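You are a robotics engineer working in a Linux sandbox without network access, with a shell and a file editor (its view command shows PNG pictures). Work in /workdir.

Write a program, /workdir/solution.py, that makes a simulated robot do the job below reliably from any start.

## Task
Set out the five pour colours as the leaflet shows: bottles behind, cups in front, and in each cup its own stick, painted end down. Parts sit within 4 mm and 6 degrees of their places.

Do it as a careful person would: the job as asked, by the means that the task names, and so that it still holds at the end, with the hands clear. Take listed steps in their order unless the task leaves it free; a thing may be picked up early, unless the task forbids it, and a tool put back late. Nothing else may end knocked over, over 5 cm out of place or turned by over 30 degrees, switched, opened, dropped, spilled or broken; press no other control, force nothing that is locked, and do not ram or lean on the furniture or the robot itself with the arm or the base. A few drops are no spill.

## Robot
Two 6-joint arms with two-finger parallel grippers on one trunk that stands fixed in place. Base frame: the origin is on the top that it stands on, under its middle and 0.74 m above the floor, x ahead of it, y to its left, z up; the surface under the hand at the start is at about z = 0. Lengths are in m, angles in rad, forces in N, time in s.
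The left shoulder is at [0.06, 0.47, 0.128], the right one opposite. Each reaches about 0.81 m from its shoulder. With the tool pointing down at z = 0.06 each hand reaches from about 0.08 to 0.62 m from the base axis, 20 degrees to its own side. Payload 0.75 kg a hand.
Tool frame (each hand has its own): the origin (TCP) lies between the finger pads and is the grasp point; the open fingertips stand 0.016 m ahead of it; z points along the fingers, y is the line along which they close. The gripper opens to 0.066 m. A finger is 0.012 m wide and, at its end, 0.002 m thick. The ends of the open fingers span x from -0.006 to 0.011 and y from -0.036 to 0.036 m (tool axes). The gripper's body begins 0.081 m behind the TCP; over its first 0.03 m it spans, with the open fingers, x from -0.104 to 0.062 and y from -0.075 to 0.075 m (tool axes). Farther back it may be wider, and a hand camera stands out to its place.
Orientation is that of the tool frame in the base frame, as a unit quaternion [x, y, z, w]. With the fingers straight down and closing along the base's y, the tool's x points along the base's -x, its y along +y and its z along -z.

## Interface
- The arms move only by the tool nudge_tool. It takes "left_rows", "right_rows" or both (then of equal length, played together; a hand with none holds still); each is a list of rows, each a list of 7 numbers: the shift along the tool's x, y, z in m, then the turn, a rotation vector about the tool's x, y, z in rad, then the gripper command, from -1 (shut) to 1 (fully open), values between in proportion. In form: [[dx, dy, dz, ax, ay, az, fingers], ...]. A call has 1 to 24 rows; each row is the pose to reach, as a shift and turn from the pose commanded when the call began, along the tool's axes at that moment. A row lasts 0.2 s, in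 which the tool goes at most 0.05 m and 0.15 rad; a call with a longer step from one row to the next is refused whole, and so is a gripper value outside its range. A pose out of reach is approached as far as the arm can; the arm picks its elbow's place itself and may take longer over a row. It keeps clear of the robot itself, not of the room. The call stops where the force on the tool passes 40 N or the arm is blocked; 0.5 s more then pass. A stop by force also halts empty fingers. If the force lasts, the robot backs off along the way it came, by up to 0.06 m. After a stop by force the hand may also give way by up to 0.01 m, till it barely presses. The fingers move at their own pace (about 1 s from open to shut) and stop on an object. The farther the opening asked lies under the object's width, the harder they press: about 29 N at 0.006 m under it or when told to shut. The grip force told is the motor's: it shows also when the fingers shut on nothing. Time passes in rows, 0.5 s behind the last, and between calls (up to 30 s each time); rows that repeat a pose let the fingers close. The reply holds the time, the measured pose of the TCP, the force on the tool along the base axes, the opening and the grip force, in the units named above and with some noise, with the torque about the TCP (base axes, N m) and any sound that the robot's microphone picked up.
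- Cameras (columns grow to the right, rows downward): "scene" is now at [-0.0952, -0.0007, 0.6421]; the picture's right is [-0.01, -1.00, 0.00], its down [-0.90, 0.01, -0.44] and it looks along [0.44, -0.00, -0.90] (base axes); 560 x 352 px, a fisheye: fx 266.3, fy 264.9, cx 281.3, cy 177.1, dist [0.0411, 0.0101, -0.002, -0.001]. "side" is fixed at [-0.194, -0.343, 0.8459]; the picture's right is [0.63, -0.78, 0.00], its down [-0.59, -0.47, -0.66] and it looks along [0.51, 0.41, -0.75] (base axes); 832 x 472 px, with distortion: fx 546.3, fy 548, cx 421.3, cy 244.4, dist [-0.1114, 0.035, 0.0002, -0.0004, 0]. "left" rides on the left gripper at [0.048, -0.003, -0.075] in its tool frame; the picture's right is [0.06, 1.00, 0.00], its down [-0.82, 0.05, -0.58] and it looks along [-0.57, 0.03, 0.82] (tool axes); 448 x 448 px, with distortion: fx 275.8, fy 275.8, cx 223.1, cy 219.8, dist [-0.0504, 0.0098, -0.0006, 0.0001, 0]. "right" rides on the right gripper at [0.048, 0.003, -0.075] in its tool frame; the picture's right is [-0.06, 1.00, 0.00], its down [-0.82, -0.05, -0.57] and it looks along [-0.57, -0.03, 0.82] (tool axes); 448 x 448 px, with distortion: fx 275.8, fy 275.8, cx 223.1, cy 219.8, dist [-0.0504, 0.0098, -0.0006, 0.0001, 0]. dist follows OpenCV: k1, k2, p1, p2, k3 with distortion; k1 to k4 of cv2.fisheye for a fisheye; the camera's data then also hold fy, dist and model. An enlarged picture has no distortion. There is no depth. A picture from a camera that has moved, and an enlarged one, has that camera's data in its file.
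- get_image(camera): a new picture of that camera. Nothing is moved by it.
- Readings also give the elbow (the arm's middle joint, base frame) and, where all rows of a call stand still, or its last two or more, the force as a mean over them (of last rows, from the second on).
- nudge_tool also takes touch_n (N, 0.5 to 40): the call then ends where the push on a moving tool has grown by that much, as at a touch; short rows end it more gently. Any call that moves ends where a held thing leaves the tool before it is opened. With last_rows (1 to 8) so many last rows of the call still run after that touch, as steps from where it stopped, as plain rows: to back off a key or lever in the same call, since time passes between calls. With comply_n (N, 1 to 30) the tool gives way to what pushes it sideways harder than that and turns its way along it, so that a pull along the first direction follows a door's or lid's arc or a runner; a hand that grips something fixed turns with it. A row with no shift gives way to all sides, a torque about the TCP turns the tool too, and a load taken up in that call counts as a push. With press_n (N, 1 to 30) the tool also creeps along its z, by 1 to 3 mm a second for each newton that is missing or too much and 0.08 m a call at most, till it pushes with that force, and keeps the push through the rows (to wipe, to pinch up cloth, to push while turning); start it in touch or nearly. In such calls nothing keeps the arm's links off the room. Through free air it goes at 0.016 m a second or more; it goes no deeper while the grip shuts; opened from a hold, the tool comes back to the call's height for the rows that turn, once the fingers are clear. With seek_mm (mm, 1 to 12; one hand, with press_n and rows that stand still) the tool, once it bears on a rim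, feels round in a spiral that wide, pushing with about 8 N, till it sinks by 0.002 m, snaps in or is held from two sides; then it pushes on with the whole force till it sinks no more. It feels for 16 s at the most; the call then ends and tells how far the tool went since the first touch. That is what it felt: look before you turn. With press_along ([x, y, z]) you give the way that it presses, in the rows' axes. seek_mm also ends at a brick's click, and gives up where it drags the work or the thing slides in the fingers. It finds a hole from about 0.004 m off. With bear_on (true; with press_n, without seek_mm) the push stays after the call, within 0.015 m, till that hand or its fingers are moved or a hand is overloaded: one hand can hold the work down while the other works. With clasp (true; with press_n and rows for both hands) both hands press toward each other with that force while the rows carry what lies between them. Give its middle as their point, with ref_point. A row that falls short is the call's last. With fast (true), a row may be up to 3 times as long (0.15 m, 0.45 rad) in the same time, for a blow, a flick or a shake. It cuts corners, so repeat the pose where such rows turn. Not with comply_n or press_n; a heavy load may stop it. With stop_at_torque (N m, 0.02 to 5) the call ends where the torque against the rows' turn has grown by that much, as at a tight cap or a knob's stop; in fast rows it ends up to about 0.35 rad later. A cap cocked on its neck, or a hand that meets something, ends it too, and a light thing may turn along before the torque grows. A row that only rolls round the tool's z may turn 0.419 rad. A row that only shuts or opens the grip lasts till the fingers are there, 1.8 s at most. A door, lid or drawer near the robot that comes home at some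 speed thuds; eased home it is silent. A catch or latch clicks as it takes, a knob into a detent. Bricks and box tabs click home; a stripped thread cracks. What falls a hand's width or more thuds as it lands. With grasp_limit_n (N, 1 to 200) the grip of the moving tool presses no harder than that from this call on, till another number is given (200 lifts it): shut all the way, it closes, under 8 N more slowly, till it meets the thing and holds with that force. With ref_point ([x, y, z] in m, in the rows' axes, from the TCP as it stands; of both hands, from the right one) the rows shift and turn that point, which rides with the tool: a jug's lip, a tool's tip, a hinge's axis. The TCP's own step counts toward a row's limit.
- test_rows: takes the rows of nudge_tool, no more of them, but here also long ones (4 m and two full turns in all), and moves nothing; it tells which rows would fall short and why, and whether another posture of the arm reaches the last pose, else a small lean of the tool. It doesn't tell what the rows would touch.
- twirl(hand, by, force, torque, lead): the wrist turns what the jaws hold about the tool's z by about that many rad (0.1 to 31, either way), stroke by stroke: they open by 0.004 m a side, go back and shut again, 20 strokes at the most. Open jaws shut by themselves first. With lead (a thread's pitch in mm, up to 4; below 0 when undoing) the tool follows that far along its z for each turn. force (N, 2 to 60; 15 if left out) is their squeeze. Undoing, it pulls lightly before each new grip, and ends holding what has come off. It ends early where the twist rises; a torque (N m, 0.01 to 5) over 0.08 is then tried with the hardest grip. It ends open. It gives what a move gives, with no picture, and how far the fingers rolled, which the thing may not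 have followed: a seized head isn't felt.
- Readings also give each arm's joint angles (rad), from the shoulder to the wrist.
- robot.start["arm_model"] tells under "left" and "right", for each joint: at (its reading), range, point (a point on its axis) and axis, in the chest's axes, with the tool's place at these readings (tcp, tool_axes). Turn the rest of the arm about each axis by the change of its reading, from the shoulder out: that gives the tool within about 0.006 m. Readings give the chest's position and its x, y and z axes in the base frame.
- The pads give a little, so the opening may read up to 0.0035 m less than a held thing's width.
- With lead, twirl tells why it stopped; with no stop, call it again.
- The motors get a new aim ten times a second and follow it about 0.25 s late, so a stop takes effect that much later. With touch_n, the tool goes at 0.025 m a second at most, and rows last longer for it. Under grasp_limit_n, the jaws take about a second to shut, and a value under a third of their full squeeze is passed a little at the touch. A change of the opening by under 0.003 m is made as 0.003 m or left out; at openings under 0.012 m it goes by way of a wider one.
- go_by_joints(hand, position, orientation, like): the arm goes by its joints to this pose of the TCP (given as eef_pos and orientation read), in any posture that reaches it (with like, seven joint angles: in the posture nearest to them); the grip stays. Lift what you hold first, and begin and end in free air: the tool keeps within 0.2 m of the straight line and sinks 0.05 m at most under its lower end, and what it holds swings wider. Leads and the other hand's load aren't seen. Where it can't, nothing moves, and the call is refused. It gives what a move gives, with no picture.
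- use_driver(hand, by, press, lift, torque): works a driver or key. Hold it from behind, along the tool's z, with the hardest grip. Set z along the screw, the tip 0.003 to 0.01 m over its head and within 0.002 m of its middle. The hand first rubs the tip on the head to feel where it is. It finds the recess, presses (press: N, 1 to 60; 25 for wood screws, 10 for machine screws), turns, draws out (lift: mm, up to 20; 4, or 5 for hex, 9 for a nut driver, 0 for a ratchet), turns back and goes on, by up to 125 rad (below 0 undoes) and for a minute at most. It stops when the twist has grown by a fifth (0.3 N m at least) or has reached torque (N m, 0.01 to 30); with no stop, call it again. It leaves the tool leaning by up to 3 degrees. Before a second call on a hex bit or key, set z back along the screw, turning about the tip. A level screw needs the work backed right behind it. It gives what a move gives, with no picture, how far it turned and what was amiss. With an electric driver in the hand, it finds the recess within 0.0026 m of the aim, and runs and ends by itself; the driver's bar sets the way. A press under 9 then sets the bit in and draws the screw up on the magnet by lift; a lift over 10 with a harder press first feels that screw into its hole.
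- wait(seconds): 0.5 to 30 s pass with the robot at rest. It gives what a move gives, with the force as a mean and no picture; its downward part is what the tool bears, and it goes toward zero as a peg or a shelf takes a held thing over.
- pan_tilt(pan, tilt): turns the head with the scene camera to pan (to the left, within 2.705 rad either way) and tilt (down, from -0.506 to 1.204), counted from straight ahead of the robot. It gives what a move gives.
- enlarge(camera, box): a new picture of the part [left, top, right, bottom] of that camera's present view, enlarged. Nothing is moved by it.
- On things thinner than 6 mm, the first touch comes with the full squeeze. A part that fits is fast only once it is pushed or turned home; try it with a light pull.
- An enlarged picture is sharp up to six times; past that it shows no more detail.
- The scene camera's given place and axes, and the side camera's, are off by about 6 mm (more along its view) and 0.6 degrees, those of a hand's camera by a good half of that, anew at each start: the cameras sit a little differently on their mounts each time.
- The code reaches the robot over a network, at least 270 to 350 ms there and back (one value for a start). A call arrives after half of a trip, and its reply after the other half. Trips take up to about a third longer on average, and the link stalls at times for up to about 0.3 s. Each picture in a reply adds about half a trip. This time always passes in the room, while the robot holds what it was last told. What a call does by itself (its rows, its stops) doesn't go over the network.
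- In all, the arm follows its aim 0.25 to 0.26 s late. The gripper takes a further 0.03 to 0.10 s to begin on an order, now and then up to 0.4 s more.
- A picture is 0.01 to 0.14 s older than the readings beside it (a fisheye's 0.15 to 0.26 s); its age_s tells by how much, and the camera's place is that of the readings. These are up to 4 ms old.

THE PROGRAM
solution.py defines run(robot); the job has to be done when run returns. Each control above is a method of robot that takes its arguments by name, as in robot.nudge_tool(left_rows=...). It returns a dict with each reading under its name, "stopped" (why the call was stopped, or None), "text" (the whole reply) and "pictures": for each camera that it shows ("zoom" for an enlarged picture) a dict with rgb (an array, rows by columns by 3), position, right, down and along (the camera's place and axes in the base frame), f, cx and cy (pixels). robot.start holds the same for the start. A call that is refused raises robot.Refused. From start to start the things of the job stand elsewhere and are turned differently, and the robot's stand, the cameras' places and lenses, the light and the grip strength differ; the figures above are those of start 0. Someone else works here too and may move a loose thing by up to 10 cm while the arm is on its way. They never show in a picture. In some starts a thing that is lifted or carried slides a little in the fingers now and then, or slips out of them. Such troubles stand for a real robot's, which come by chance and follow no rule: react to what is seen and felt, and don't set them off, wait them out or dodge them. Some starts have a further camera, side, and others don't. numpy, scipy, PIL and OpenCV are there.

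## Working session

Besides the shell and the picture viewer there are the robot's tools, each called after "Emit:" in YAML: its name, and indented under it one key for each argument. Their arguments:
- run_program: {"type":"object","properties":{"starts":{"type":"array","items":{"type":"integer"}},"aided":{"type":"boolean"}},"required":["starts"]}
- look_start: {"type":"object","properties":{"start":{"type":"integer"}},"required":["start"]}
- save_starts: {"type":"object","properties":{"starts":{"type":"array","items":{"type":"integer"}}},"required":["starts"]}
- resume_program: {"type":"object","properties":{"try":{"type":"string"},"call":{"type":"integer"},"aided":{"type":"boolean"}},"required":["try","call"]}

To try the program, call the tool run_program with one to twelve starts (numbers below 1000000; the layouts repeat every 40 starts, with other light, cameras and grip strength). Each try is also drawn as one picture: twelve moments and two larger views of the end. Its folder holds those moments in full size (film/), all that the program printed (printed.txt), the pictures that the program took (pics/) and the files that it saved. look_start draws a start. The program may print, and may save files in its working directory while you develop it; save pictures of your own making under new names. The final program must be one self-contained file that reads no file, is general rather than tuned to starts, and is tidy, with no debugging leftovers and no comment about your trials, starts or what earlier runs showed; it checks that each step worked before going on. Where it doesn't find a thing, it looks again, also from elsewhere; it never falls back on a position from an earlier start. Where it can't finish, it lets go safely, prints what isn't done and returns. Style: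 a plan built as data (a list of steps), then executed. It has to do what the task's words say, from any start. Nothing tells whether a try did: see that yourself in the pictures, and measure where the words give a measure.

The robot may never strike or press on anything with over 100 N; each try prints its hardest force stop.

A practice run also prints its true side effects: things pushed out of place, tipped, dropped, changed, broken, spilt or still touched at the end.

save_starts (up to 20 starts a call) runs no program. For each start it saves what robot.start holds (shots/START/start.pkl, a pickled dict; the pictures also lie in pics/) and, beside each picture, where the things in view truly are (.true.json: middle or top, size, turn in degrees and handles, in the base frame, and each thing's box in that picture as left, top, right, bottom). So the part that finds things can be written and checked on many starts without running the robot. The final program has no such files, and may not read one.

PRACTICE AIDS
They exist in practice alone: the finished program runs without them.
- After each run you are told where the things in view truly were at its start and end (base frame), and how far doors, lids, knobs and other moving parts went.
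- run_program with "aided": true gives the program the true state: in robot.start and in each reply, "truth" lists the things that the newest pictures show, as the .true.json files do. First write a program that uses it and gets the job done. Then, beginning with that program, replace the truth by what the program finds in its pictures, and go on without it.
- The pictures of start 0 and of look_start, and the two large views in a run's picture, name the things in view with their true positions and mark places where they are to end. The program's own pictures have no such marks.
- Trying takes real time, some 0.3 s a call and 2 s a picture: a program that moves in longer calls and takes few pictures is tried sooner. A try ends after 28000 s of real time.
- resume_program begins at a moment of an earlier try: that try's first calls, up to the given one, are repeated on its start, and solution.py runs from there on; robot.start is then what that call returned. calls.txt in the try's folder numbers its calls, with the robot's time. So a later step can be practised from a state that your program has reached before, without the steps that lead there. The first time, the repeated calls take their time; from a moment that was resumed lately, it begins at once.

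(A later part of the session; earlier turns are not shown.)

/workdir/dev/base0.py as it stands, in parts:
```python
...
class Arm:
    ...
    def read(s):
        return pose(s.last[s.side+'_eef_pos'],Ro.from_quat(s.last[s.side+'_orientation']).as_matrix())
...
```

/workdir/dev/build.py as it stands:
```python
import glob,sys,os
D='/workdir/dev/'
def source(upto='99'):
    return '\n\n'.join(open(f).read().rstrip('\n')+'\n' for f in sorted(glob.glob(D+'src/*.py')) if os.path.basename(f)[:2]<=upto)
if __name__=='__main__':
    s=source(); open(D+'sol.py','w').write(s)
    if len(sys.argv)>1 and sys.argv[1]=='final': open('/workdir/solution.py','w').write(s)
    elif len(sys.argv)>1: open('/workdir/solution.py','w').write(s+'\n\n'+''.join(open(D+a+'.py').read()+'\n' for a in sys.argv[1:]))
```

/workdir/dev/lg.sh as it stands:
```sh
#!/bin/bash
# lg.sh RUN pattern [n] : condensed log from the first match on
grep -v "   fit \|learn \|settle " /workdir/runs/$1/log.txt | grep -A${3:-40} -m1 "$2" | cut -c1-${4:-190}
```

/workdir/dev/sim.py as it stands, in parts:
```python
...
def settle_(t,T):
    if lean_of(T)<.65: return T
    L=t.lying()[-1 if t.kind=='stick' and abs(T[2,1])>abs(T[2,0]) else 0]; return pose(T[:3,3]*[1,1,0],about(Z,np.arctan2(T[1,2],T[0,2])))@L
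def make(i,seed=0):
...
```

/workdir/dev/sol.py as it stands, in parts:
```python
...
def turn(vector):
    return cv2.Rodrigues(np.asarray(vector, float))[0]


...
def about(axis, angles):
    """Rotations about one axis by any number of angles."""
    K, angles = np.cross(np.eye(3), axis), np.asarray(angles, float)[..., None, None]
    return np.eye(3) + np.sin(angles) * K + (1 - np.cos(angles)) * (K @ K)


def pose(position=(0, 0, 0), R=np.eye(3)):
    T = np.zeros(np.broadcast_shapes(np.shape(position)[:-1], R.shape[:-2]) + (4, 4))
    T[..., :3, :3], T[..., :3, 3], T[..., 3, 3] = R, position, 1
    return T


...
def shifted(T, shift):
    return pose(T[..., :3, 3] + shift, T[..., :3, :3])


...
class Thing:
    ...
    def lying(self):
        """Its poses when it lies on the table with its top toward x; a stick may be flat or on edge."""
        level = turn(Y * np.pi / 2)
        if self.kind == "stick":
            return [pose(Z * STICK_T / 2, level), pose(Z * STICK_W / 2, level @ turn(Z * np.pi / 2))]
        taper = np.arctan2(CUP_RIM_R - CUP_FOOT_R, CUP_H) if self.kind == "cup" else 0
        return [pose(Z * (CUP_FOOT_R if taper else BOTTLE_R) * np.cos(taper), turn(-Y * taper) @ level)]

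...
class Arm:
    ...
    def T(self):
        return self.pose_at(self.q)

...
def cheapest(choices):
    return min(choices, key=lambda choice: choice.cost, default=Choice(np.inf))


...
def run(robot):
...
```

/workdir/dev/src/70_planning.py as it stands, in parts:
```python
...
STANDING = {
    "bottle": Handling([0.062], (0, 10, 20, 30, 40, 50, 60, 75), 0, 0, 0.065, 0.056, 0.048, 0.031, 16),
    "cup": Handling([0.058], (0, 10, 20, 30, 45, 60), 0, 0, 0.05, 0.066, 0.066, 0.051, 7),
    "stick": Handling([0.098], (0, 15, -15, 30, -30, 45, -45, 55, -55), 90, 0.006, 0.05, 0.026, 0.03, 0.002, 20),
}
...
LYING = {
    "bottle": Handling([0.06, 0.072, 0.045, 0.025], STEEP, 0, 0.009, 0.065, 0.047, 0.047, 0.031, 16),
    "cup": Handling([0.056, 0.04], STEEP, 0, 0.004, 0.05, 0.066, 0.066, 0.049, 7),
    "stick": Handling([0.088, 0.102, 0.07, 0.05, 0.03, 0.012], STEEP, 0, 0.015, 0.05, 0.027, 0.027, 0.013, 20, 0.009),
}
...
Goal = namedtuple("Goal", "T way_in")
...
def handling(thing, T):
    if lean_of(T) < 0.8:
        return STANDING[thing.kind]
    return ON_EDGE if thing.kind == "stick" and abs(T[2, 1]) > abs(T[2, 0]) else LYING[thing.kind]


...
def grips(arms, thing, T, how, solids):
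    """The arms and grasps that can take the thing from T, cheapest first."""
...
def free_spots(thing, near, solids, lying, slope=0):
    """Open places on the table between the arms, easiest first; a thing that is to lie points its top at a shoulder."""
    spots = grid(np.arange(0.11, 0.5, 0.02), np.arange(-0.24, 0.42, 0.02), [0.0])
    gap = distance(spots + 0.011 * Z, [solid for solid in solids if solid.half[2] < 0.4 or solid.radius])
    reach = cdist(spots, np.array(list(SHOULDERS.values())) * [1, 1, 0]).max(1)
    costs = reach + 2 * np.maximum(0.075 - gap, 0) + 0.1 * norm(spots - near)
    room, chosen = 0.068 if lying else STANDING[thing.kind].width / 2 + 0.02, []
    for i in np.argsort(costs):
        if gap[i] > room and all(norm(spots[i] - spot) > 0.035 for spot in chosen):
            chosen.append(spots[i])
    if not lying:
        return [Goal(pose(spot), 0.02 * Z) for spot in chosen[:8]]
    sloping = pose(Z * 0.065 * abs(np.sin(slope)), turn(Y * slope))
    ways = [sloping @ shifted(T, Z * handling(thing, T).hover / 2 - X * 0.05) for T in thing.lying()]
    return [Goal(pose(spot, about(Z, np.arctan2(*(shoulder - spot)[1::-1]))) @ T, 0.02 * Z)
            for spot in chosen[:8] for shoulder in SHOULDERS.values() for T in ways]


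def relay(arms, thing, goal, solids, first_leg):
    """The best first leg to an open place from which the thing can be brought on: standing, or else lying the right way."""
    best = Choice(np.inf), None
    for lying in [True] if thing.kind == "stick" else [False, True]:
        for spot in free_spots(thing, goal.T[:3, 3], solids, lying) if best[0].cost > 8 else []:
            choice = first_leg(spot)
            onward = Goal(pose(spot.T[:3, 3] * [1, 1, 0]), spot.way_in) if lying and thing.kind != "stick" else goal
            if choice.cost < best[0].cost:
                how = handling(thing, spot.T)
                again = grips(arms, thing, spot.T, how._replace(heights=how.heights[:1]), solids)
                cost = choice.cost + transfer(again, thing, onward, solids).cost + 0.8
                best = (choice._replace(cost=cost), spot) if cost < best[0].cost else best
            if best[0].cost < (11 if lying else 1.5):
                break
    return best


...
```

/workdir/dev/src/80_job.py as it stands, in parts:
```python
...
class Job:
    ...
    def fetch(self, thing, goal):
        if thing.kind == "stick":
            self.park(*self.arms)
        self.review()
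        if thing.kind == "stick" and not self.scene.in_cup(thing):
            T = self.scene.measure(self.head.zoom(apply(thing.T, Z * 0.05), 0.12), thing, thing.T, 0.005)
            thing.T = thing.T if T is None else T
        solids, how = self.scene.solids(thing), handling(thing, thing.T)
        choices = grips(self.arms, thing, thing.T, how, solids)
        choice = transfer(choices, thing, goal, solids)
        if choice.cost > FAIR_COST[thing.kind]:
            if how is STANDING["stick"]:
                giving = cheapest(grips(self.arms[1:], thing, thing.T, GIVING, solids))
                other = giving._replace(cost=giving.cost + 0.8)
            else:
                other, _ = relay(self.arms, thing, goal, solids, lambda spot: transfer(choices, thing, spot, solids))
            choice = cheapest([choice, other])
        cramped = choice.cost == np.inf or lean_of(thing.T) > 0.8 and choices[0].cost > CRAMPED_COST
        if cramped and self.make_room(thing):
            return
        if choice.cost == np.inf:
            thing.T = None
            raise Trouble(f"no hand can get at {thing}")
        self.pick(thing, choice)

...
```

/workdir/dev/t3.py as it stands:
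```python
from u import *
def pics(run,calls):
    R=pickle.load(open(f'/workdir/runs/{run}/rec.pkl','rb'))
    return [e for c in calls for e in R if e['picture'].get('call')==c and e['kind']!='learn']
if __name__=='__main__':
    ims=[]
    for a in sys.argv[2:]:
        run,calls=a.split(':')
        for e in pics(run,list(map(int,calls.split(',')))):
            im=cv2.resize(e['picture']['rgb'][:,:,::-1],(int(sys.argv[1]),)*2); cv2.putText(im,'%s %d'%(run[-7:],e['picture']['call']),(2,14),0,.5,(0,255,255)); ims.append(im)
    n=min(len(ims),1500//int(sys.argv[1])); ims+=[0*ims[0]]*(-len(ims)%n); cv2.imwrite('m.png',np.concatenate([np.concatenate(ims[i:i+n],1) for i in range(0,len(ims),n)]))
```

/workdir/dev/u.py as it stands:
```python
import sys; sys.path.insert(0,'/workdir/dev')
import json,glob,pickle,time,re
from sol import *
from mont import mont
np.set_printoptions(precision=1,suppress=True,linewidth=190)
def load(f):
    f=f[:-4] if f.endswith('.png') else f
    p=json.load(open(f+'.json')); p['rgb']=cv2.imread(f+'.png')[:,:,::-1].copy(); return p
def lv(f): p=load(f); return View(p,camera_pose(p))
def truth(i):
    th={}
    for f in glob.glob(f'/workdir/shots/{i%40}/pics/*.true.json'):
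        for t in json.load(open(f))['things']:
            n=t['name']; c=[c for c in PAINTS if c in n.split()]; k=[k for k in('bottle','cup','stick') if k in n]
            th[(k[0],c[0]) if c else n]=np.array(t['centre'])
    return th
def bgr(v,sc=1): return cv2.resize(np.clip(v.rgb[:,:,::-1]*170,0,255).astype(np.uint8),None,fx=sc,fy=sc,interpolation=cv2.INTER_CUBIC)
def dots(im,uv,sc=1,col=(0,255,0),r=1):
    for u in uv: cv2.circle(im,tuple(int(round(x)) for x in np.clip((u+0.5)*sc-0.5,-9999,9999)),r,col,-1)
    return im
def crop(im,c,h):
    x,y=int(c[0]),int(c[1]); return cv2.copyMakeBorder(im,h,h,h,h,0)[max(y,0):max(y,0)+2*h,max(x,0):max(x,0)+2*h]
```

```bash
cd /workdir/dev; python3 - <<'E'
def rep(f,a,b):
    f='src/'+f; s=open(f).read(); assert s.count(a)==1,(f,a,s.count(a)); open(f,'w').write(s.replace(a,b))
rep('80_job.py','''        cramped = choice.cost == np.inf or''','''        choice = choice if choice.cost < np.inf else cheapest(choices)
        cramped = choice.cost == np.inf or''')
E
python3 build.py; (for i in 40 41; do E=1 python3 sim2.py stick $i $((i+1)); done > s1.txt 2>&1 & for i in 43 50; do E=1 python3 sim2.py stick $i $((i+1)); done > s2.txt 2>&1; wait); cut -c1-260 s1.txt s2.txt;  (timeout 280 python3 sim2.py bottle 0 24 > s1.txt 2>&1 & timeout 280 python3 sim2.py cup 30 54 > s2.txt 2>&1; wait); grep -c OK s1.txt s2.txt; grep -h -v " OK " s1.txt s2.txt | cut -c1-200 | head
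```

```text
40 0 at 0.47 -0.16 yaw 341 gap 4 FAIL t 58 rs90(13.0) ls-90(13.3) rs90(12.9) LATER rs90(13.0) ls-90(12.9) rs90(12.9) ['put_:', 'put_:', 'put_:']
0 1
41 4 at 0.35 -0.11 yaw 264 gap 3 FAIL t 57 rs-90(13.0) ls-90(12.9) ls-90(13.3) LATER rs-90(13.0) ls-90(13.3) rs90(12.9) ['put_:', 'put_:', 'put_:']
0 1
43 0 at 0.44 0.08 yaw 4 gap 18 FAIL t 52 lb0(0.9) >^0.1 ls90(15.3) rs-90(12.9) ls90(12.9) LATER ls90(15.3) ls90(12.9) rs-90(12.9) ['put_:', 'put_:', 'put_:']
0 1
50 4 at 0.35 -0.10 yaw 233 gap 17 FAIL t 48 rs-90(12.9) ls90(12.9) rs-90(13.3) LATER rs-90(12.9) rs-90(13.3) rs-90(13.3) ['put_:', 'put_:', 'put_:']
0 1
s1.txt:24
s2.txt:24
24 24
24 24
```

```bash
cd /workdir/dev; python3 - <<'E'
def rep(f,a,b):
    f='src/'+f; s=open(f).read(); assert s.count(a)==1,(f,a,s.count(a)); open(f,'w').write(s.replace(a,b))
rep('70_planning.py','''    sloping = pose(Z * 0.065 * abs(np.sin(slope)), turn(Y * slope))
    ways = [sloping @ shifted(T, Z * handling(thing, T).hover / 2 - X * 0.05) for T in thing.lying()]
    return [Goal(pose(spot, about(Z, np.arctan2(*(shoulder - spot)[1::-1]))) @ T, 0.02 * Z)
''','''    level = shifted(thing.lying()[0], Z * LYING[thing.kind].hover / 2 - X * 0.05)
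    # A stick that is held by its faces is let go aslant, just above the table, so that it ends up flat.
    ways = [level] + [shifted(level @ pose(R=turn(Z * roll)), 0.015 * Z) for roll in (-0.95, 0.95) if thing.kind == "stick"]
    sloping = pose(Z * 0.065 * abs(np.sin(slope)), turn(Y * slope))
    return [Goal(pose(spot, about(Z, np.arctan2(*(shoulder - spot)[1::-1]))) @ sloping @ T, 0.02 * Z)
''')
rep('70_planning.py','''                how = handling(thing, spot.T)
                again = grips(arms, thing, spot.T, how._replace(heights=how.heights[:1]), solids)
''','''                rest = pose(spot.T[:3, 3] * [1, 1, 0], about(Z, np.arctan2(*spot.T[1::-1, 2]))) @ thing.lying()[0]
                rest, how = (rest, LYING[thing.kind]) if lying else (spot.T, STANDING[thing.kind])
                again = grips(arms, thing, rest, how._replace(heights=how.heights[:1]), solids)
''')
s=open('sim.py').read()
s=s.replace("abs(T[2,1])>abs(T[2,0])","abs(T[2,1])>.98"); open('sim.py','w').write(s)
E
python3 build.py; (E=1 timeout 570 python3 sim2.py stick 30 45 > s1.txt 2>&1 & E=1 timeout 570 python3 sim2.py stick 45 60 > s2.txt 2>&1; wait); cat s1.txt s2.txt | cut -c1-150
```

```text
30 1 at 0.50 -0.04 yaw 90 gap 25 OK t 10 ls-65(22.5) >0.8 []
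31 0 at 0.39 -0.05 yaw 278 gap 25 OK t 18 rs-65(33.9) >_4.6 ls78(7.5) >2.2 []
32 3 at 0.51 0.03 yaw 132 gap 2 OK t 31 ls-65(23.0) ls-78(12.3) >_2.8 rs78(6.5) >0.8 ['put_:']
33 3 at 0.37 0.08 yaw 87 gap 8 FAIL t 11 LATER ['T:no hand can get at the berry stick @', 'T:no hand can get at the berry stick @']
34 1 at 0.43 0.10 yaw 284 gap 60 OK t 46 ls-90(24.0) >_2.8 rs-65(5.6) >0.5 []
35 1 at 0.41 0.10 yaw 59 gap 24 OK t 15 ls-78(21.2) >1.1 []
36 2 at 0.40 -0.09 yaw 118 gap 7 OK t 10 LATER rs-90(23.9) >0.9 ['hand:']
37 1 at 0.42 0.13 yaw 69 gap 35 OK t 13 ls-78(21.2) >1.1 []
38 2 at 0.40 -0.18 yaw 188 gap 21 OK t 22 rs-90(23.0) >_2.8 rs-65(5.9) >1.2 []
39 3 at 0.41 -0.02 yaw 285 gap 9 OK t 11 rb10(0.7) >^0.2 rs-90(24.3) >0.9 ['hand:']
40 0 at 0.47 -0.16 yaw 341 gap 4 OK t 19 rs-90(24.4) >_3.1 ls78(6.5) >0.9 []
41 4 at 0.35 -0.11 yaw 264 gap 3 OK t 20 rs-90(22.4) >_2.6 rs-65(5.6) >0.3 []
42 1 at 0.45 0.02 yaw 351 gap 40 OK t 25 ls-105(35.1) >_3.8 rs-65(5.8) >0.5 []
43 0 at 0.44 0.08 yaw 4 gap 18 OK t 22 lb0(0.9) >^0.1 ls90(15.3) rs-78(5.0) >0.2 ['put_:', 'hand:', 'GAP -2  take/take/glide']
44 4 at 0.42 -0.03 yaw 95 gap 12 FAIL t 10 LATER ['T:no hand can get at the gold stick @', 'T:no hand can get at the gold stick @']
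13 15
45 3 at 0.41 0.06 yaw 281 gap 14 OK t 41 lb0(0.9) >^0.1 ls-90(26.0) >_3.4 rs-78(7.3) >2.2 []
46 0 at 0.38 -0.12 yaw 230 gap 19 OK t 19 rs-65(35.4) >_4.5 ls78(6.5) >0.9 []
47 1 at 0.42 -0.07 yaw 270 gap 8 OK t 24 ls105(36.7) >_3.2 rs-65(5.6) >0.5 []
48 1 at 0.40 -0.01 yaw 80 gap 29 OK t 7 ls-65(22.5) >0.7 []
49 1 at 0.42 0.00 yaw 209 gap 3 OK t 12 rs-90(27.0) >1.0 ['hand:']
50 4 at 0.35 -0.10 yaw 233 gap 17 OK t 18 rs-90(22.7) >_2.6 rs-78(6.0) >0.5 []
51 2 at 0.39 -0.15 yaw 254 gap 22 OK t 17 rs90(23.6) >_3.1 rs-65(6.5) >1.1 []
52 3 at 0.49 -0.01 yaw 92 gap 8 OK t 41 ls78(34.4) >_3.1 rs90(8.2) >2.1 []
53 4 at 0.40 -0.13 yaw 240 gap 10 OK t 15 rs-90(22.3) >_3.0 rs-65(5.6) >0.3 []
54 2 at 0.39 -0.19 yaw 261 gap 31 OK t 22 rs90(25.6) >_2.6 rs-78(7.6) >2.5 []
55 3 at 0.41 0.08 yaw 352 gap 5 OK t 20 ls90(29.2) >_7.9 rs-65(5.7) >0.4 []
56 2 at 0.41 0.04 yaw 258 gap 18 OK t 30 LATER rb10(0.7) >^0.2 rs-90(13.1) rs-65(12.1) >17.5 ['put_:']
57 1 at 0.49 0.04 yaw 56 gap 20 OK t 6 ls-78(26.0) >3.3 []
58 0 at 0.51 -0.15 yaw 304 gap 9 OK t 22 rs-90(24.4) >_3.2 ls78(6.5) >0.9 []
59 4 at 0.40 -0.09 yaw 69 gap 12 OK t 11 rb10(0.7) >^0.2 rs90(25.9) >0.9 ['hand:']
15 15
```

```bash
cd /workdir/dev; echo "bottle cup stick stick" > chaos.txt; rm -rf src_025; cp -r src src_025; python3 build.py dbg chaos; cat > sm.sh <<'E'
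#!/bin/bash
# sm.sh RUN : chaos/trouble digest
for d in /workdir/runs/$1_*; do echo "== ${d##*/}"; grep "CHAOS\|TROUBLE\|LOCATE\|MAKE_ROOM\|PUT_ASIDE\|REVIEW\|Traceback\|Error\|hold False" $d/log.txt | cut -c1-${2:-150} | head -${3:-14}; done
E
chmod +x sm.sh
```

```text
(no output)
```

Emit:
run_program:
  starts: [46,50,51,52,53,54]
  aided: true

```text
start 46: the program ran to its end; ended at 2615 s after 1203 calls; force stops 0; side effects: none; picture: runs/025_start46/film.png
truly, at the start (base frame, m): sealed copper bottle middle [0.18, -0.276, 0.052], turned -157.0 degrees; copper class cup middle [0.395, 0.396, 0.035], turned -85.0 degrees; copper tipped stick middle [0.455, -0.133, 0.063], turned -90.0 degrees; sealed teal bottle middle [0.556, -0.226, 0.052], turned 9.0 degrees; teal class cup middle [0.403, 0.538, 0.035], turned -4.0 degrees; teal tipped stick middle [0.455, -0.013, 0.063], turned -90.0 degrees; sealed violet bottle middle [0.339, -0.181, 0.052], turned -58.0 degrees; violet class cup middle [0.431, 0.198, 0.035], turned 48.0 degrees; violet tipped stick middle [0.455, -0.173, 0.063], turned -90.0 degrees; sealed berry bottle middle [0.211, -0.15, 0.052], turned -43.0 degrees; berry class cup middle [0.255, 0.404, 0.035], turned -171.0 degrees; berry tipped stick middle [0.455, -0.048, 0.063], turned -90.0 degrees; sealed gold bottle middle [0.343, -0.29, 0.052], turned -69.0 degrees; gold class cup middle [0.242, 0.492, 0.035], turned 168.0 degrees; gold tipped stick middle [0.455, -0.093, 0.063], turned -90.0 degrees; kitchen roll middle [0.72, 0.65, 0.115], turned -70.0 degrees
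truly, at the end (base frame, m): sealed copper bottle middle [0.333, 0.26, 0.064], turned -128.0 degrees; copper class cup middle [0.262, 0.259, 0.047], turned -126.0 degrees; copper tipped stick middle [0.262, 0.274, 0.067], turned 0.0 degrees; sealed teal bottle middle [0.333, 0.179, 0.064], turned 88.0 degrees; teal class cup middle [0.261, 0.179, 0.047], turned -36.0 degrees; teal tipped stick middle [0.259, 0.194, 0.067], turned 5.0 degrees; sealed violet bottle middle [0.332, 0.099, 0.064], turned 12.0 degrees; violet class cup middle [0.262, 0.099, 0.047], turned 29.0 degrees; violet tipped stick middle [0.262, 0.114, 0.067], turned -177.0 degrees; sealed berry bottle middle [0.332, 0.021, 0.064], turned -43.0 degrees; berry class cup middle [0.261, 0.02, 0.047], turned 149.0 degrees; berry tipped stick middle [0.417, -0.036, 0.001], turned 173.0 degrees; sealed gold bottle middle [0.333, -0.059, 0.064], turned -49.0 degrees; gold class cup middle [0.261, -0.06, 0.047], turned 158.0 degrees; gold tipped stick middle [0.263, -0.047, 0.066], turned 179.0 degrees
copper bottle: the right arm stopped: the held thing left the tool (induced)
teal cup: the left arm stopped: the held thing left the tool (induced)
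berry stick: the left arm stopped: the held thing left the tool (induced)
berry stick: no hand can get at the berry stick
berry stick: no hand can get at the berry stick
berry stick: no hand can get at the berry stick
berry stick: no hand can get at the berry stick
berry stick: no hand can get at the berry stick
berry stick: no hand can get at the berry stick
berry stick: no hand can get at the berry stick
berry stick: no hand can get at the berry stick
berry stick: no hand can get at the berry stick
berry stick: no hand can get at the berry stick
berry stick: no hand can get at the berry stick
berry stick: no hand can get at the berry stick
berry stick: no hand can get at the berry stick
berry stick: no hand can get at the berry stick
berry stick: no hand can get at the berry stick
berry stick: no hand can get at the berry stick
berry stick: no hand can get at the berry stick
berry stick: no hand can get at the berry stick
berry stick: no hand can get at the berry stick
Not done: the berry stick is not in its place.
calls 1200 real 2842

start 50: the program ran to its end; ended at 2477 s after 1071 calls; force stops 0; side effects: none; picture: runs/025_start50/film.png
truly, at the start (base frame, m): sealed copper bottle middle [0.29, -0.257, 0.052], turned -71.0 degrees; copper class cup middle [0.439, 0.451, 0.035], turned -82.0 degrees; copper tipped stick middle [0.455, -0.082, 0.063], turned -90.0 degrees; sealed teal bottle middle [0.448, -0.185, 0.052], turned -112.0 degrees; teal class cup middle [0.369, 0.543, 0.035], turned -134.0 degrees; teal tipped stick middle [0.455, 0.038, 0.063], turned -90.0 degrees; sealed violet bottle middle [0.368, -0.145, 0.052], turned -43.0 degrees; violet class cup middle [0.47, 0.297, 0.035], turned 160.0 degrees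; violet tipped stick middle [0.455, -0.122, 0.063], turned -90.0 degrees; sealed berry bottle middle [0.181, -0.116, 0.052], turned -49.0 degrees; berry class cup middle [0.356, 0.444, 0.035], turned -175.0 degrees; berry tipped stick middle [0.455, 0.002, 0.063], turned -90.0 degrees; sealed gold bottle middle [0.27, -0.131, 0.052], turned -67.0 degrees; gold class cup middle [0.216, 0.538, 0.035], turned -144.0 degrees; gold tipped stick middle [0.455, -0.042, 0.063], turned -90.0 degrees; kitchen roll middle [0.72, 0.7, 0.115], turned -70.0 degrees
truly, at the end (base frame, m): sealed copper bottle middle [0.333, 0.309, 0.064], turned -105.0 degrees; copper class cup middle [0.26, 0.311, 0.047], turned 25.0 degrees; copper tipped stick middle [0.26, 0.327, 0.068], turned 2.0 degrees; sealed teal bottle middle [0.333, 0.23, 0.064], turned -132.0 degrees; teal class cup middle [0.261, 0.229, 0.047], turned 165.0 degrees; teal tipped stick middle [0.261, 0.244, 0.067], turned 4.0 degrees; sealed violet bottle middle [0.333, 0.149, 0.064], turned -42.0 degrees; violet class cup middle [0.261, 0.149, 0.047], turned 130.0 degrees; violet tipped stick middle [0.259, 0.162, 0.066], turned -177.0 degrees; sealed berry bottle middle [0.332, 0.07, 0.064], turned -33.0 degrees; berry class cup middle [0.261, 0.069, 0.047], turned 125.0 degrees; berry tipped stick middle [0.261, 0.084, 0.068], turned -178.0 degrees; sealed gold bottle middle [0.333, -0.01, 0.064], turned -68.0 degrees; gold class cup middle [0.261, -0.011, 0.047], turned 166.0 degrees; gold tipped stick middle [0.259, 0.003, 0.067], turned -176.0 degrees
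berry bottle: the left arm stopped: the held thing left the tool (induced)
copper bottle: the copper bottle does not go down
copper cup: the left arm stopped: the held thing left the tool (induced)
violet stick: the right arm stopped: the held thing left the tool (induced)
violet stick: no hand can get at the violet stick
violet stick: no hand can get at the violet stick
violet stick: no hand can get at the violet stick
violet stick: no hand can get at the violet stick
gold stick: the left arm stopped: the held thing left the tool (induced)
violet stick: the violet stick is not where it was
While drawing back: the right arm is at the end of its reach
violet stick: the violet stick has shifted in the hand
calls 1067 real 2444

start 51: the program ran to its end; ended at 1796 s after 791 calls; force stops 0; side effects: none; picture: runs/025_start51/film.png
truly, at the start (base frame, m): sealed copper bottle middle [0.265, -0.318, 0.052], turned -131.0 degrees; copper class cup middle [0.469, 0.345, 0.035], turned 11.0 degrees; copper tipped stick middle [0.455, -0.183, 0.063], turned -90.0 degrees; sealed teal bottle middle [0.443, -0.306, 0.052], turned -121.0 degrees; teal class cup middle [0.499, 0.445, 0.035], turned 57.0 degrees; teal tipped stick middle [0.455, -0.063, 0.063], turned -90.0 degrees; sealed violet bottle middle [0.396, -0.128, 0.052], turned -90.0 degrees; violet class cup middle [0.46, 0.113, 0.035], turned 80.0 degrees; violet tipped stick middle [0.455, -0.223, 0.063], turned -90.0 degrees; sealed berry bottle middle [0.174, -0.194, 0.052], turned -88.0 degrees; berry class cup middle [0.17, 0.346, 0.035], turned 103.0 degrees; berry tipped stick middle [0.455, -0.098, 0.063], turned -90.0 degrees; sealed gold bottle middle [0.345, -0.348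, 0.052], turned -153.0 degrees; gold class cup middle [0.268, 0.425, 0.035], turned -135.0 degrees; gold tipped stick middle [0.455, -0.143, 0.063], turned -90.0 degrees; kitchen roll middle [0.72, 0.6, 0.115], turned -70.0 degrees
truly, at the end (base frame, m): sealed copper bottle middle [0.333, 0.209, 0.064], turned -131.0 degrees; copper class cup middle [0.26, 0.208, 0.047], turned -19.0 degrees; copper tipped stick middle [0.26, 0.223, 0.067], turned -179.0 degrees; sealed teal bottle middle [0.332, 0.129, 0.064], turned -132.0 degrees; teal class cup middle [0.261, 0.129, 0.047], turned 16.0 degrees; teal tipped stick middle [0.261, 0.144, 0.068], turned -1.0 degrees; sealed violet bottle middle [0.332, 0.049, 0.064], turned -105.0 degrees; violet class cup middle [0.259, 0.048, 0.047], turned 70.0 degrees; violet tipped stick middle [0.26, 0.063, 0.067], turned -178.0 degrees; sealed berry bottle middle [0.333, -0.03, 0.064], turned -136.0 degrees; berry class cup middle [0.26, -0.031, 0.047], turned 132.0 degrees; berry tipped stick middle [0.259, -0.019, 0.065], turned -179.0 degrees; sealed gold bottle middle [0.333, -0.109, 0.064], turned -122.0 degrees; gold class cup middle [0.261, -0.11, 0.047], turned 68.0 degrees; gold tipped stick middle [0.258, -0.096, 0.067], turned -170.0 degrees
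violet bottle: the right arm stopped: the held thing left the tool (induced)
While drawing back: the right arm is at the end of its reach
gold cup: the left arm stopped: the held thing left the tool (induced)
copper stick: the right arm stopped: the held thing left the tool (induced)
berry stick: the right arm stopped: the held thing left the tool (induced)
calls 787 real 1633

start 52: the program ran to its end; ended at 3215 s after 1350 calls; force stops 0; side effects: none; picture: runs/025_start52/film.png
truly, at the start (base frame, m): sealed copper bottle middle [0.259, -0.286, 0.052], turned -95.0 degrees; copper class cup middle [0.453, 0.332, 0.035], turned -99.0 degrees; copper tipped stick middle [0.455, -0.183, 0.063], turned -90.0 degrees; sealed teal bottle middle [0.457, -0.324, 0.052], turned -81.0 degrees; teal class cup middle [0.361, 0.44, 0.035], turned 9.0 degrees; teal tipped stick middle [0.455, -0.063, 0.063], turned -90.0 degrees; sealed violet bottle middle [0.348, -0.228, 0.052], turned -131.0 degrees; violet class cup middle [0.445, 0.168, 0.035], turned 21.0 degrees; violet tipped stick middle [0.455, -0.223, 0.063], turned -90.0 degrees; sealed berry bottle middle [0.249, -0.227, 0.052], turned -63.0 degrees; berry class cup middle [0.209, 0.355, 0.035], turned 97.0 degrees; berry tipped stick middle [0.455, -0.098, 0.063], turned -90.0 degrees; sealed gold bottle middle [0.28, -0.35, 0.052], turned -82.0 degrees; gold class cup middle [0.216, 0.447, 0.035], turned -176.0 degrees; gold tipped stick middle [0.455, -0.143, 0.063], turned -90.0 degrees; kitchen roll middle [0.72, 0.6, 0.115], turned -70.0 degrees
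truly, at the end (base frame, m): sealed copper bottle middle [0.333, 0.209, 0.064], turned -105.0 degrees; copper class cup middle [0.262, 0.209, 0.047], turned -128.0 degrees; copper tipped stick middle [0.426, -0.092, 0.001], turned 0.0 degrees; sealed teal bottle middle [0.333, 0.13, 0.064], turned -71.0 degrees; teal class cup middle [0.261, 0.128, 0.047], turned -35.0 degrees; teal tipped stick middle [0.26, 0.141, 0.065], turned 2.0 degrees; sealed violet bottle middle [0.332, 0.05, 0.064], turned -109.0 degrees; violet class cup middle [0.261, 0.05, 0.047], turned 10.0 degrees; violet tipped stick middle [0.26, 0.062, 0.065], turned -178.0 degrees; sealed berry bottle middle [0.332, -0.03, 0.064], turned 56.0 degrees; berry class cup middle [0.261, -0.031, 0.047], turned 111.0 degrees; berry tipped stick middle [0.26, -0.016, 0.067], turned 1.0 degrees; sealed gold bottle middle [0.333, -0.11, 0.064], turned -151.0 degrees; gold class cup middle [0.262, -0.11, 0.047], turned 152.0 degrees; gold tipped stick middle [0.259, -0.095, 0.067], turned -171.0 degrees
berry bottle: the right arm stopped: the held thing left the tool (induced)
berry bottle: no hand can get at the berry bottle
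berry bottle: no hand can get at the berry bottle
berry bottle: no hand can get at the berry bottle
berry bottle: no hand can get at the berry bottle
berry cup: the left arm stopped: the held thing left the tool (induced)
berry bottle: no hand can get at the berry bottle
berry bottle: no hand can get at the berry bottle
berry bottle: no hand can get at the berry bottle
berry bottle: no hand can get at the berry bottle
berry bottle: no hand can get at the berry bottle
violet stick: the right arm stopped: the held thing left the tool (induced)
copper stick: the right arm stopped: the held thing left the tool (induced)
copper stick: the copper stick is not where it was
copper stick: no hand can get at the copper stick
copper stick: no hand can get at the copper stick
copper stick: no hand can get at the copper stick
berry bottle: no hand can get at the berry bottle
berry bottle: the left hand does not get to the berry bottle
berry bottle: no hand can get at the berry bottle
copper stick: the fingers shut to 0.000 m, which is not the copper stick
copper stick: no hand can get at the copper stick
copper stick: no hand can get at the copper stick
copper stick: no hand can get at the copper stick
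copper stick: no hand can get at the copper stick
copper stick: no hand can get at the copper stick
copper stick: no hand can get at the copper stick
copper stick: no hand can get at the copper stick
copper stick: no hand can get at the copper stick
copper stick: no hand can get at the copper stick
Not done: the copper stick is not in its place.
calls 1346 real 3397

start 53: the program ran to its end; ended at 1822 s after 836 calls; force stops 0; side effects: none; picture: runs/025_start53/film.png
truly, at the start (base frame, m): sealed copper bottle middle [0.164, -0.301, 0.052], turned 107.0 degrees; copper class cup middle [0.405, 0.379, 0.035], turned -103.0 degrees; copper tipped stick middle [0.455, -0.132, 0.063], turned -90.0 degrees; sealed teal bottle middle [0.574, -0.178, 0.052], turned 33.0 degrees; teal class cup middle [0.45, 0.481, 0.035], turned -174.0 degrees; teal tipped stick middle [0.455, -0.012, 0.063], turned -90.0 degrees; sealed violet bottle middle [0.397, -0.182, 0.052], turned -104.0 degrees; violet class cup middle [0.446, 0.215, 0.035], turned 45.0 degrees; violet tipped stick middle [0.455, -0.172, 0.063], turned -90.0 degrees; sealed berry bottle middle [0.213, -0.135, 0.052], turned -107.0 degrees; berry class cup middle [0.235, 0.388, 0.035], turned 132.0 degrees; berry tipped stick middle [0.455, -0.048, 0.063], turned -90.0 degrees; sealed gold bottle middle [0.419, -0.281, 0.052], turned -85.0 degrees; gold class cup middle [0.252, 0.537, 0.035], turned 173.0 degrees; gold tipped stick middle [0.455, -0.092, 0.063], turned -90.0 degrees; colours leaflet middle [0.657, 0.246, 0.133], turned -94.0 degrees
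truly, at the end (base frame, m): sealed copper bottle middle [0.333, 0.26, 0.064], turned -137.0 degrees; copper class cup middle [0.26, 0.258, 0.047], turned -143.0 degrees; copper tipped stick middle [0.26, 0.274, 0.067], turned -2.0 degrees; sealed teal bottle middle [0.332, 0.181, 0.064], turned 95.0 degrees; teal class cup middle [0.261, 0.179, 0.047], turned 127.0 degrees; teal tipped stick middle [0.421, -0.073, 0.001], turned 0.0 degrees; sealed violet bottle middle [0.332, 0.099, 0.064], turned -13.0 degrees; violet class cup middle [0.26, 0.102, 0.047], turned -165.0 degrees; violet tipped stick middle [0.258, 0.116, 0.067], turned 6.0 degrees; sealed berry bottle middle [0.333, 0.021, 0.064], turned -108.0 degrees; berry class cup middle [0.26, 0.019, 0.047], turned 102.0 degrees; berry tipped stick middle [0.259, 0.034, 0.068], turned 5.0 degrees; sealed gold bottle middle [0.333, -0.059, 0.064], turned -65.0 degrees; gold class cup middle [0.26, -0.062, 0.047], turned 113.0 degrees; gold tipped stick middle [0.261, -0.049, 0.065], turned 179.0 degrees
copper bottle: the right arm stopped: the held thing left the tool (induced)
copper bottle: the copper bottle has shifted in the hand
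violet cup: the left arm stopped: the held thing left the tool (induced)
teal cup: the teal cup is not where it was
teal stick: the left arm stopped: the held thing left the tool (induced)
teal stick: no hand can get at the teal stick
teal stick: no hand can get at the teal stick
teal stick: no hand can get at the teal stick
teal stick: no hand can get at the teal stick
copper stick: the left arm stopped: the held thing left the tool (induced)
teal stick: no hand can get at the teal stick
teal stick: no hand can get at the teal stick
teal stick: no hand can get at the teal stick
teal stick: no hand can get at the teal stick
teal stick: no hand can get at the teal stick
teal stick: no hand can get at the teal stick
teal stick: no hand can get at the teal stick
teal stick: no hand can get at the teal stick
teal stick: no hand can get at the teal stick
teal stick: no hand can get at the teal stick
teal stick: no hand can get at the teal stick
teal stick: no hand can get at the teal stick
teal stick: no hand can get at the teal stick
teal stick: no hand can get at the teal stick
teal stick: no hand can get at the teal stick
Not done: the teal stick is not in its place.
calls 832 real 1863

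start 54: the program ran to its end; ended at 2296 s after 1012 calls; force stops 0; side effects: none; picture: runs/025_start54/film.png
truly, at the start (base frame, m): sealed copper bottle middle [0.286, -0.328, 0.052], turned -149.0 degrees; copper class cup middle [0.401, 0.321, 0.035], turned 21.0 degrees; copper tipped stick middle [0.455, -0.182, 0.063], turned -90.0 degrees; sealed teal bottle middle [0.486, -0.316, 0.052], turned -129.0 degrees; teal class cup middle [0.383, 0.46, 0.035], turned -113.0 degrees; teal tipped stick middle [0.455, -0.062, 0.063], turned -90.0 degrees; sealed violet bottle middle [0.386, -0.185, 0.052], turned -108.0 degrees; violet class cup middle [0.434, 0.191, 0.035], turned 39.0 degrees; violet tipped stick middle [0.455, -0.222, 0.063], turned -90.0 degrees; sealed berry bottle middle [0.398, -0.105, 0.052], turned -71.0 degrees; berry class cup middle [0.275, 0.312, 0.035], turned -13.0 degrees; berry tipped stick middle [0.455, -0.098, 0.063], turned -90.0 degrees; sealed gold bottle middle [0.421, -0.33, 0.052], turned 104.0 degrees; gold class cup middle [0.263, 0.425, 0.035], turned -101.0 degrees; gold tipped stick middle [0.455, -0.142, 0.063], turned -90.0 degrees; kitchen roll middle [0.72, 0.6, 0.115], turned -70.0 degrees
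truly, at the end (base frame, m): sealed copper bottle middle [0.333, 0.209, 0.064], turned -149.0 degrees; copper class cup middle [0.261, 0.209, 0.047], turned 1.0 degrees; copper tipped stick middle [0.261, 0.224, 0.068], turned -179.0 degrees; sealed teal bottle middle [0.333, 0.13, 0.064], turned -120.0 degrees; teal class cup middle [0.261, 0.129, 0.047], turned -163.0 degrees; teal tipped stick middle [0.261, 0.142, 0.065], turned -1.0 degrees; sealed violet bottle middle [0.333, 0.051, 0.064], turned -78.0 degrees; violet class cup middle [0.26, 0.049, 0.047], turned 29.0 degrees; violet tipped stick middle [0.26, 0.064, 0.068], turned 3.0 degrees; sealed berry bottle middle [0.333, -0.029, 0.064], turned 17.0 degrees; berry class cup middle [0.261, -0.029, 0.047], turned -106.0 degrees; berry tipped stick middle [0.259, -0.014, 0.067], turned 6.0 degrees; sealed gold bottle middle [0.333, -0.109, 0.064], turned 134.0 degrees; gold class cup middle [0.259, -0.11, 0.047], turned 9.0 degrees; gold tipped stick middle [0.258, -0.098, 0.065], turned 4.0 degrees
berry bottle: the berry bottle is not where it was
berry bottle: the right arm stopped: the held thing left the tool (induced)
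berry cup: the left arm stopped: the held thing left the tool (induced)
teal stick: the left arm stopped: the held thing left the tool (induced)
gold stick: the right arm stopped: the held thing left the tool (induced)
gold stick: the fingers shut to 0.000 m, which is not the gold stick
gold stick: the fingers shut to 0.000 m, which is not the gold stick
calls 1008 real 2212
```

```bash
cd /workdir/dev; for s in 52 50 54; do echo == $s; grep "CHAOS\|LOCATE\|MAKE_ROOM\|PUT_ASIDE\|does not\|fingers shut\|hold False\|PICK.*tilt [0-9.]*/[1-9][0-9]" /workdir/runs/025_start$s/log.txt | sed 's/array//; s/the //g' | awk '{k=$2$3$4$5; if(k!=p && k!=q) print; q=p; p=k}' | cut -c1-135 | head -21; done
```

```text
== 52
88/211s CHAOS ('bottle', 'berry') at [339.6 -90.3 139.1]
101/250s   LOCATE [('berry bottle', (([ 404.9, -111.4,   15.8]), 'err [-0.5 -0.4 -0.2] tilt 90.0/90'))]
102/250s  MAKE_ROOM berry bottle
298/704s CHAOS ('cup', 'berry') at [250.1 277.2 109.4]
311/738s   LOCATE [('berry cup', (([246.9, 282.2,  -0.3]), 'err [ 1.1  0.4 -0.3] tilt 0.3/0'))]
394/905s  MAKE_ROOM berry bottle
402/937s   LOCATE [('berry bottle', (([ 405.3, -111.3,   15.8]), 'err [-0.4 -0.3 -0.1] tilt 89.9/90'))]
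477/1146s CHAOS ('stick', 'violet') at [ 449.1 -218.8  104. ]
490/1176s   LOCATE [('violet stick', (([ 450.3, -247. ,    6.7]), 'err [ 0.5  2.1 -0.4] tilt 90.0/90'))]
492/1176s  PICK right violet stick tilt 90 cost 25.5 [ 449.9 -248.1    6.7] err [ 0.4  1.  -0.3] tilt 90.0/90
527/1264s   LOCATE [('violet stick', (([115.5, -30.4,   0.5]), 'err [ 0.8  0.2 -0.6] tilt 90.1/90'))]
569/1359s CHAOS ('stick', 'copper') at [ 405.9 -101.6  110.5]
632/1519s   LOCATE [('copper stick', (([ 408.2, -161.8,   63.7]), 'err [ -8.7 -19.3  31.2] tilt 123.5/90'))]
694/1676s  MAKE_ROOM copper stick
937/2257s  MAKE_ROOM berry bottle
945/2292s   LOCATE [('berry bottle', (([ 403.9, -109.6,   19.3]), 'err [-5.7  1.4  5.9] tilt 87.2/90'))]
946/2292s  PICK left berry bottle tilt 65 cost 10.2 [ 403.9 -109.6   19.3] err [-5.7  1.4  5.9] tilt 87.2/90
957/2319s TROUBLE left hand does not get to berry bottle
961/2326s  MAKE_ROOM berry bottle
973/2371s   LOCATE [('berry bottle', (([ 403.2, -109.5,   20.2]), 'err [-6.4  1.6  6.8] tilt 87.1/90'))]
974/2371s  PICK left berry bottle tilt -65 cost 9.1 [ 403.2 -109.5   20.2] err [-6.4  1.6  6.8] tilt 87.1/90
== 50
111/255s CHAOS ('bottle', 'berry') at [282.7  -1.7 135.7]
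229/523s TROUBLE copper bottle does not go down
337/748s CHAOS ('cup', 'copper') at [265.7 305.  135.8]
391/935s   LOCATE [('copper cup', (([281. , 291. ,  26.3]), 'err [ 1.8  1.8 -2.4] tilt 45.9/46'))]
392/935s  PICK left copper cup tilt -45 cost 1.9 [281.  291.   26.3] err [ 1.8  1.8 -2.4] tilt 45.9/46
453/1073s CHAOS ('stick', 'violet') at [397.2 -92.1 129.2]
518/1223s   LOCATE [('violet stick', (([414.3, -98.3,   6.1]), 'err [ 1.6 -0.4 -1.1] tilt 90.2/90'))]
520/1223s  MAKE_ROOM violet stick
580/1363s   LOCATE [('violet stick', (([400.9, -39.2,   6.4]), 'err [ 11.4 -52.8  -0.4] tilt 89.8/90'))]
642/1497s   LOCATE [('violet stick', (([414. , -98.2,   6.2]), 'err [ 1.2 -0.3 -0.9] tilt 90.1/90'))]
704/1636s   LOCATE [('violet stick', (([411.6, -97.3,  10.8]), 'err [-1.8  0.4  2.9] tilt 90.8/90'))]
766/1778s   LOCATE [('violet stick', (([416.2, -97.2,   3.7]), 'err [-11.5 -10.2  20. ] tilt 65.9/90'))]
818/1896s CHAOS ('stick', 'gold') at [ 303.3 -106.8  162.5]
832/1928s   LOCATE [('gold stick', (([325. , -91.2,   0.7]), 'err [ 1.  -0.2 -0.4] tilt 90.1/90'))]
834/1928s  PICK right gold stick tilt 65 cost 14.5 [325.2 -91.5   0.7] err [ 1.2 -0.3 -0.5] tilt 90.2/90
923/2131s  PICK right violet stick tilt 90 cost 12.5 [416.2 -97.2   3.7] err [-12.5 -13.2  20. ] tilt 65.9/90
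990/2305s   LOCATE [('violet stick', (([400.3, -29.5,   6.7]), 'err [ 11.2 -45.8  -0.3] tilt 90.0/90'))]
1000/2328s    hold False [ 0.  0.  0.  0.  0. -0.]
1010/2353s  PUT_ASIDE violet stick
1031/2400s   LOCATE [('violet stick', (([102.1, -63.3,   0.7]), 'err [ 0.8  0.7 -0.5] tilt 90.2/90'))]
1033/2400s  PICK right violet stick tilt 65 cost 6.4 [102.  -63.4   0.8] err [ 0.5  0.5 -0.2] tilt 90.0/90
== 54
100/241s   LOCATE [('berry bottle', (([ 398.3, -102.4,   -0.5]), 'err [ 0.1 -0.1 -0.5] tilt 0.2/0'))]
111/261s CHAOS ('bottle', 'berry') at [399.9 -99.5  84.1]
276/606s CHAOS ('cup', 'berry') at [245.7 269.4 107.5]
289/642s   LOCATE [('berry cup', (([249.2, 283.6,   5.6]), 'err [-1.  -1.4  5.5] tilt 5.7/0'))]
382/831s CHAOS ('stick', 'teal') at [349.4  -9.  173.6]
395/864s   LOCATE [('teal stick', (([396.6,  44.4,  12.5]), 'err [ 0.8  0.3 -0.5] tilt 90.1/90'))]
397/864s  PICK left teal stick tilt 105 cost 16.3 [396.4  43.4  12.4] err [ 0.4 -0.3 -0.7] tilt 90.2/90
408/892s  PUT_ASIDE teal stick
427/933s   LOCATE [('teal stick', (([134.5,  47.6,   0.4]), 'err [ 0.3 -0.2 -0.8] tilt 90.1/90'))]
429/933s  PICK right teal stick tilt -65 cost 6.8 [134.6  47.6   0.4] err [ 0.2 -0.2 -0.9] tilt 90.2/90
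552/1228s CHAOS ('stick', 'gold') at [302.7 -97.9 242.6]
597/1352s   LOCATE [('gold stick', (([ 299.6, -119.4,   12.7]), 'err [ 1.1  0.6 -0.4] tilt 90.1/90'))]
599/1352s  MAKE_ROOM gold stick
672/1521s  PICK right gold stick tilt -78 cost 14.0 [ 299.3 -120.4   12.5] err [ 0.6 -0.3 -0.5] tilt 89.9/90
705/1598s   LOCATE [('gold stick', (([ 259.9, -119.1,   40.6]), 'err [-4.2  0.2  9.4] tilt 86.2/90'))]
713/1618s TROUBLE fingers shut to 0.000 m, which is not gold stick
726/1655s   LOCATE [('gold stick', (([ 252.3, -120.4,   38.5]), 'err [ 0.4 -0.1  0.3] tilt 93.2/90'))]
728/1655s  PICK right gold stick tilt -65 cost 3.7 [ 252.8 -120.6   37.2] err [-2.  -0.4  4.7] tilt 87.5/90
736/1686s TROUBLE fingers shut to 0.000 m, which is not gold stick
751/1724s   LOCATE [('gold stick', (([ 252.4, -120.4,   38.4]), 'err [ 0.4 -0.1  0.4] tilt 93.1/90'))]
753/1724s  PICK right gold stick tilt -78 cost 4.2 [ 252.6 -120.5   37.6] err [-2.3 -0.3  5.2] tilt 87.4/90
```

```bash
cd /workdir/dev; python3 - <<'E'
from t3 import *
ims=[]
def add(run,lo,hi,kind,n=1,last=True):
    R=pickle.load(open(f'/workdir/runs/{run}/rec.pkl','rb'))
    es=[e for e in R if e['kind']==kind and lo<=e['picture']['call']<=hi]
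    for e in (es[-n:] if last else es[:n]):
        im=cv2.resize(e['picture']['rgb'][:,:,::-1],(370,370)); cv2.putText(im,'%s %d'%(run[-7:],e['picture']['call']),(2,14),0,.5,(0,255,255)); ims.append(im)
add('025_start52',90,101,'zoom',1); add('025_start52',946,957,'look',1); add('025_start52',620,632,'look',1); add('025_start50',505,518,'look',1)
add('025_start50',520,521,'zoom',1); add('025_start54',728,729,'zoom',1); add('025_start54',728,736,'look',1); add('025_start46',1190,1200,'look',1)
ims+=[0*ims[0]]*(-len(ims)%4); cv2.imwrite('m.png',np.concatenate([np.concatenate(ims[i:i+4],1) for i in range(0,len(ims),4)]))
E
./lg.sh 025_start54 "PICK right the gold stick tilt -78 cost 14" 30 130 | grep -v "travel\|glide"
```

```text
672/1521s  PICK right the gold stick tilt -78 cost 14.0 [ 299.3 -120.4   12.5] err [ 0.6 -0.3 -0.5] tilt 89.9/90
680/1544s    fingers right 13.1 17.5 [-6.4 -5.8 10.1]
683/1548s    hold True [  0.5   0.8   1.  -22.1  -5.9 -16.6]
683/1548s  PLACE right the gold stick [ 260.6 -117.    17.9]
686/1556s    hold True [-2.8 -0.2 -1.2  7.8  3.4  4.5]
688/1556s    hold True [-0.7  0.4  0.2 -2.1 -0.2  0.7]
691/1561s    hold True [ 0.1  0.6  0.6  8.1 -1.3 -0.4]
694/1569s    fingers right 29.2 0.1 [-0.2  0.7  2.8]
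698/1580s    INCUP the gold stick None None  -177.0
705/1598s   LOCATE [('the gold stick', (array([ 259.9, -119.1,   40.6]), 'err [-4.2  0.2  9.4] tilt 86.2/90'))]
707/1598s  PICK right the gold stick tilt 78 cost 20.5 [ 260.3 -119.3   40.4] err [-3.9 -0.1  8.8] tilt 86.6/90
713/1618s    fingers right 0.0 25.9 [ 4.3  6.4 -1.6]
713/1618s TROUBLE the fingers shut to 0.000 m, which is not the gold stick
715/1622s    fingers right 25.1 0.1 [ 3.9  5.8 -1.5]
716/1625s   RECOVERED ['None', 'None']
726/1655s   LOCATE [('the gold stick', (array([ 252.3, -120.4,   38.5]), 'err [ 0.4 -0.1  0.3] tilt 93.2/90'))]
728/1655s  PICK right the gold stick tilt -65 cost 3.7 [ 252.8 -120.6   37.2] err [-2.  -0.4  4.7] tilt 87.5/90
```

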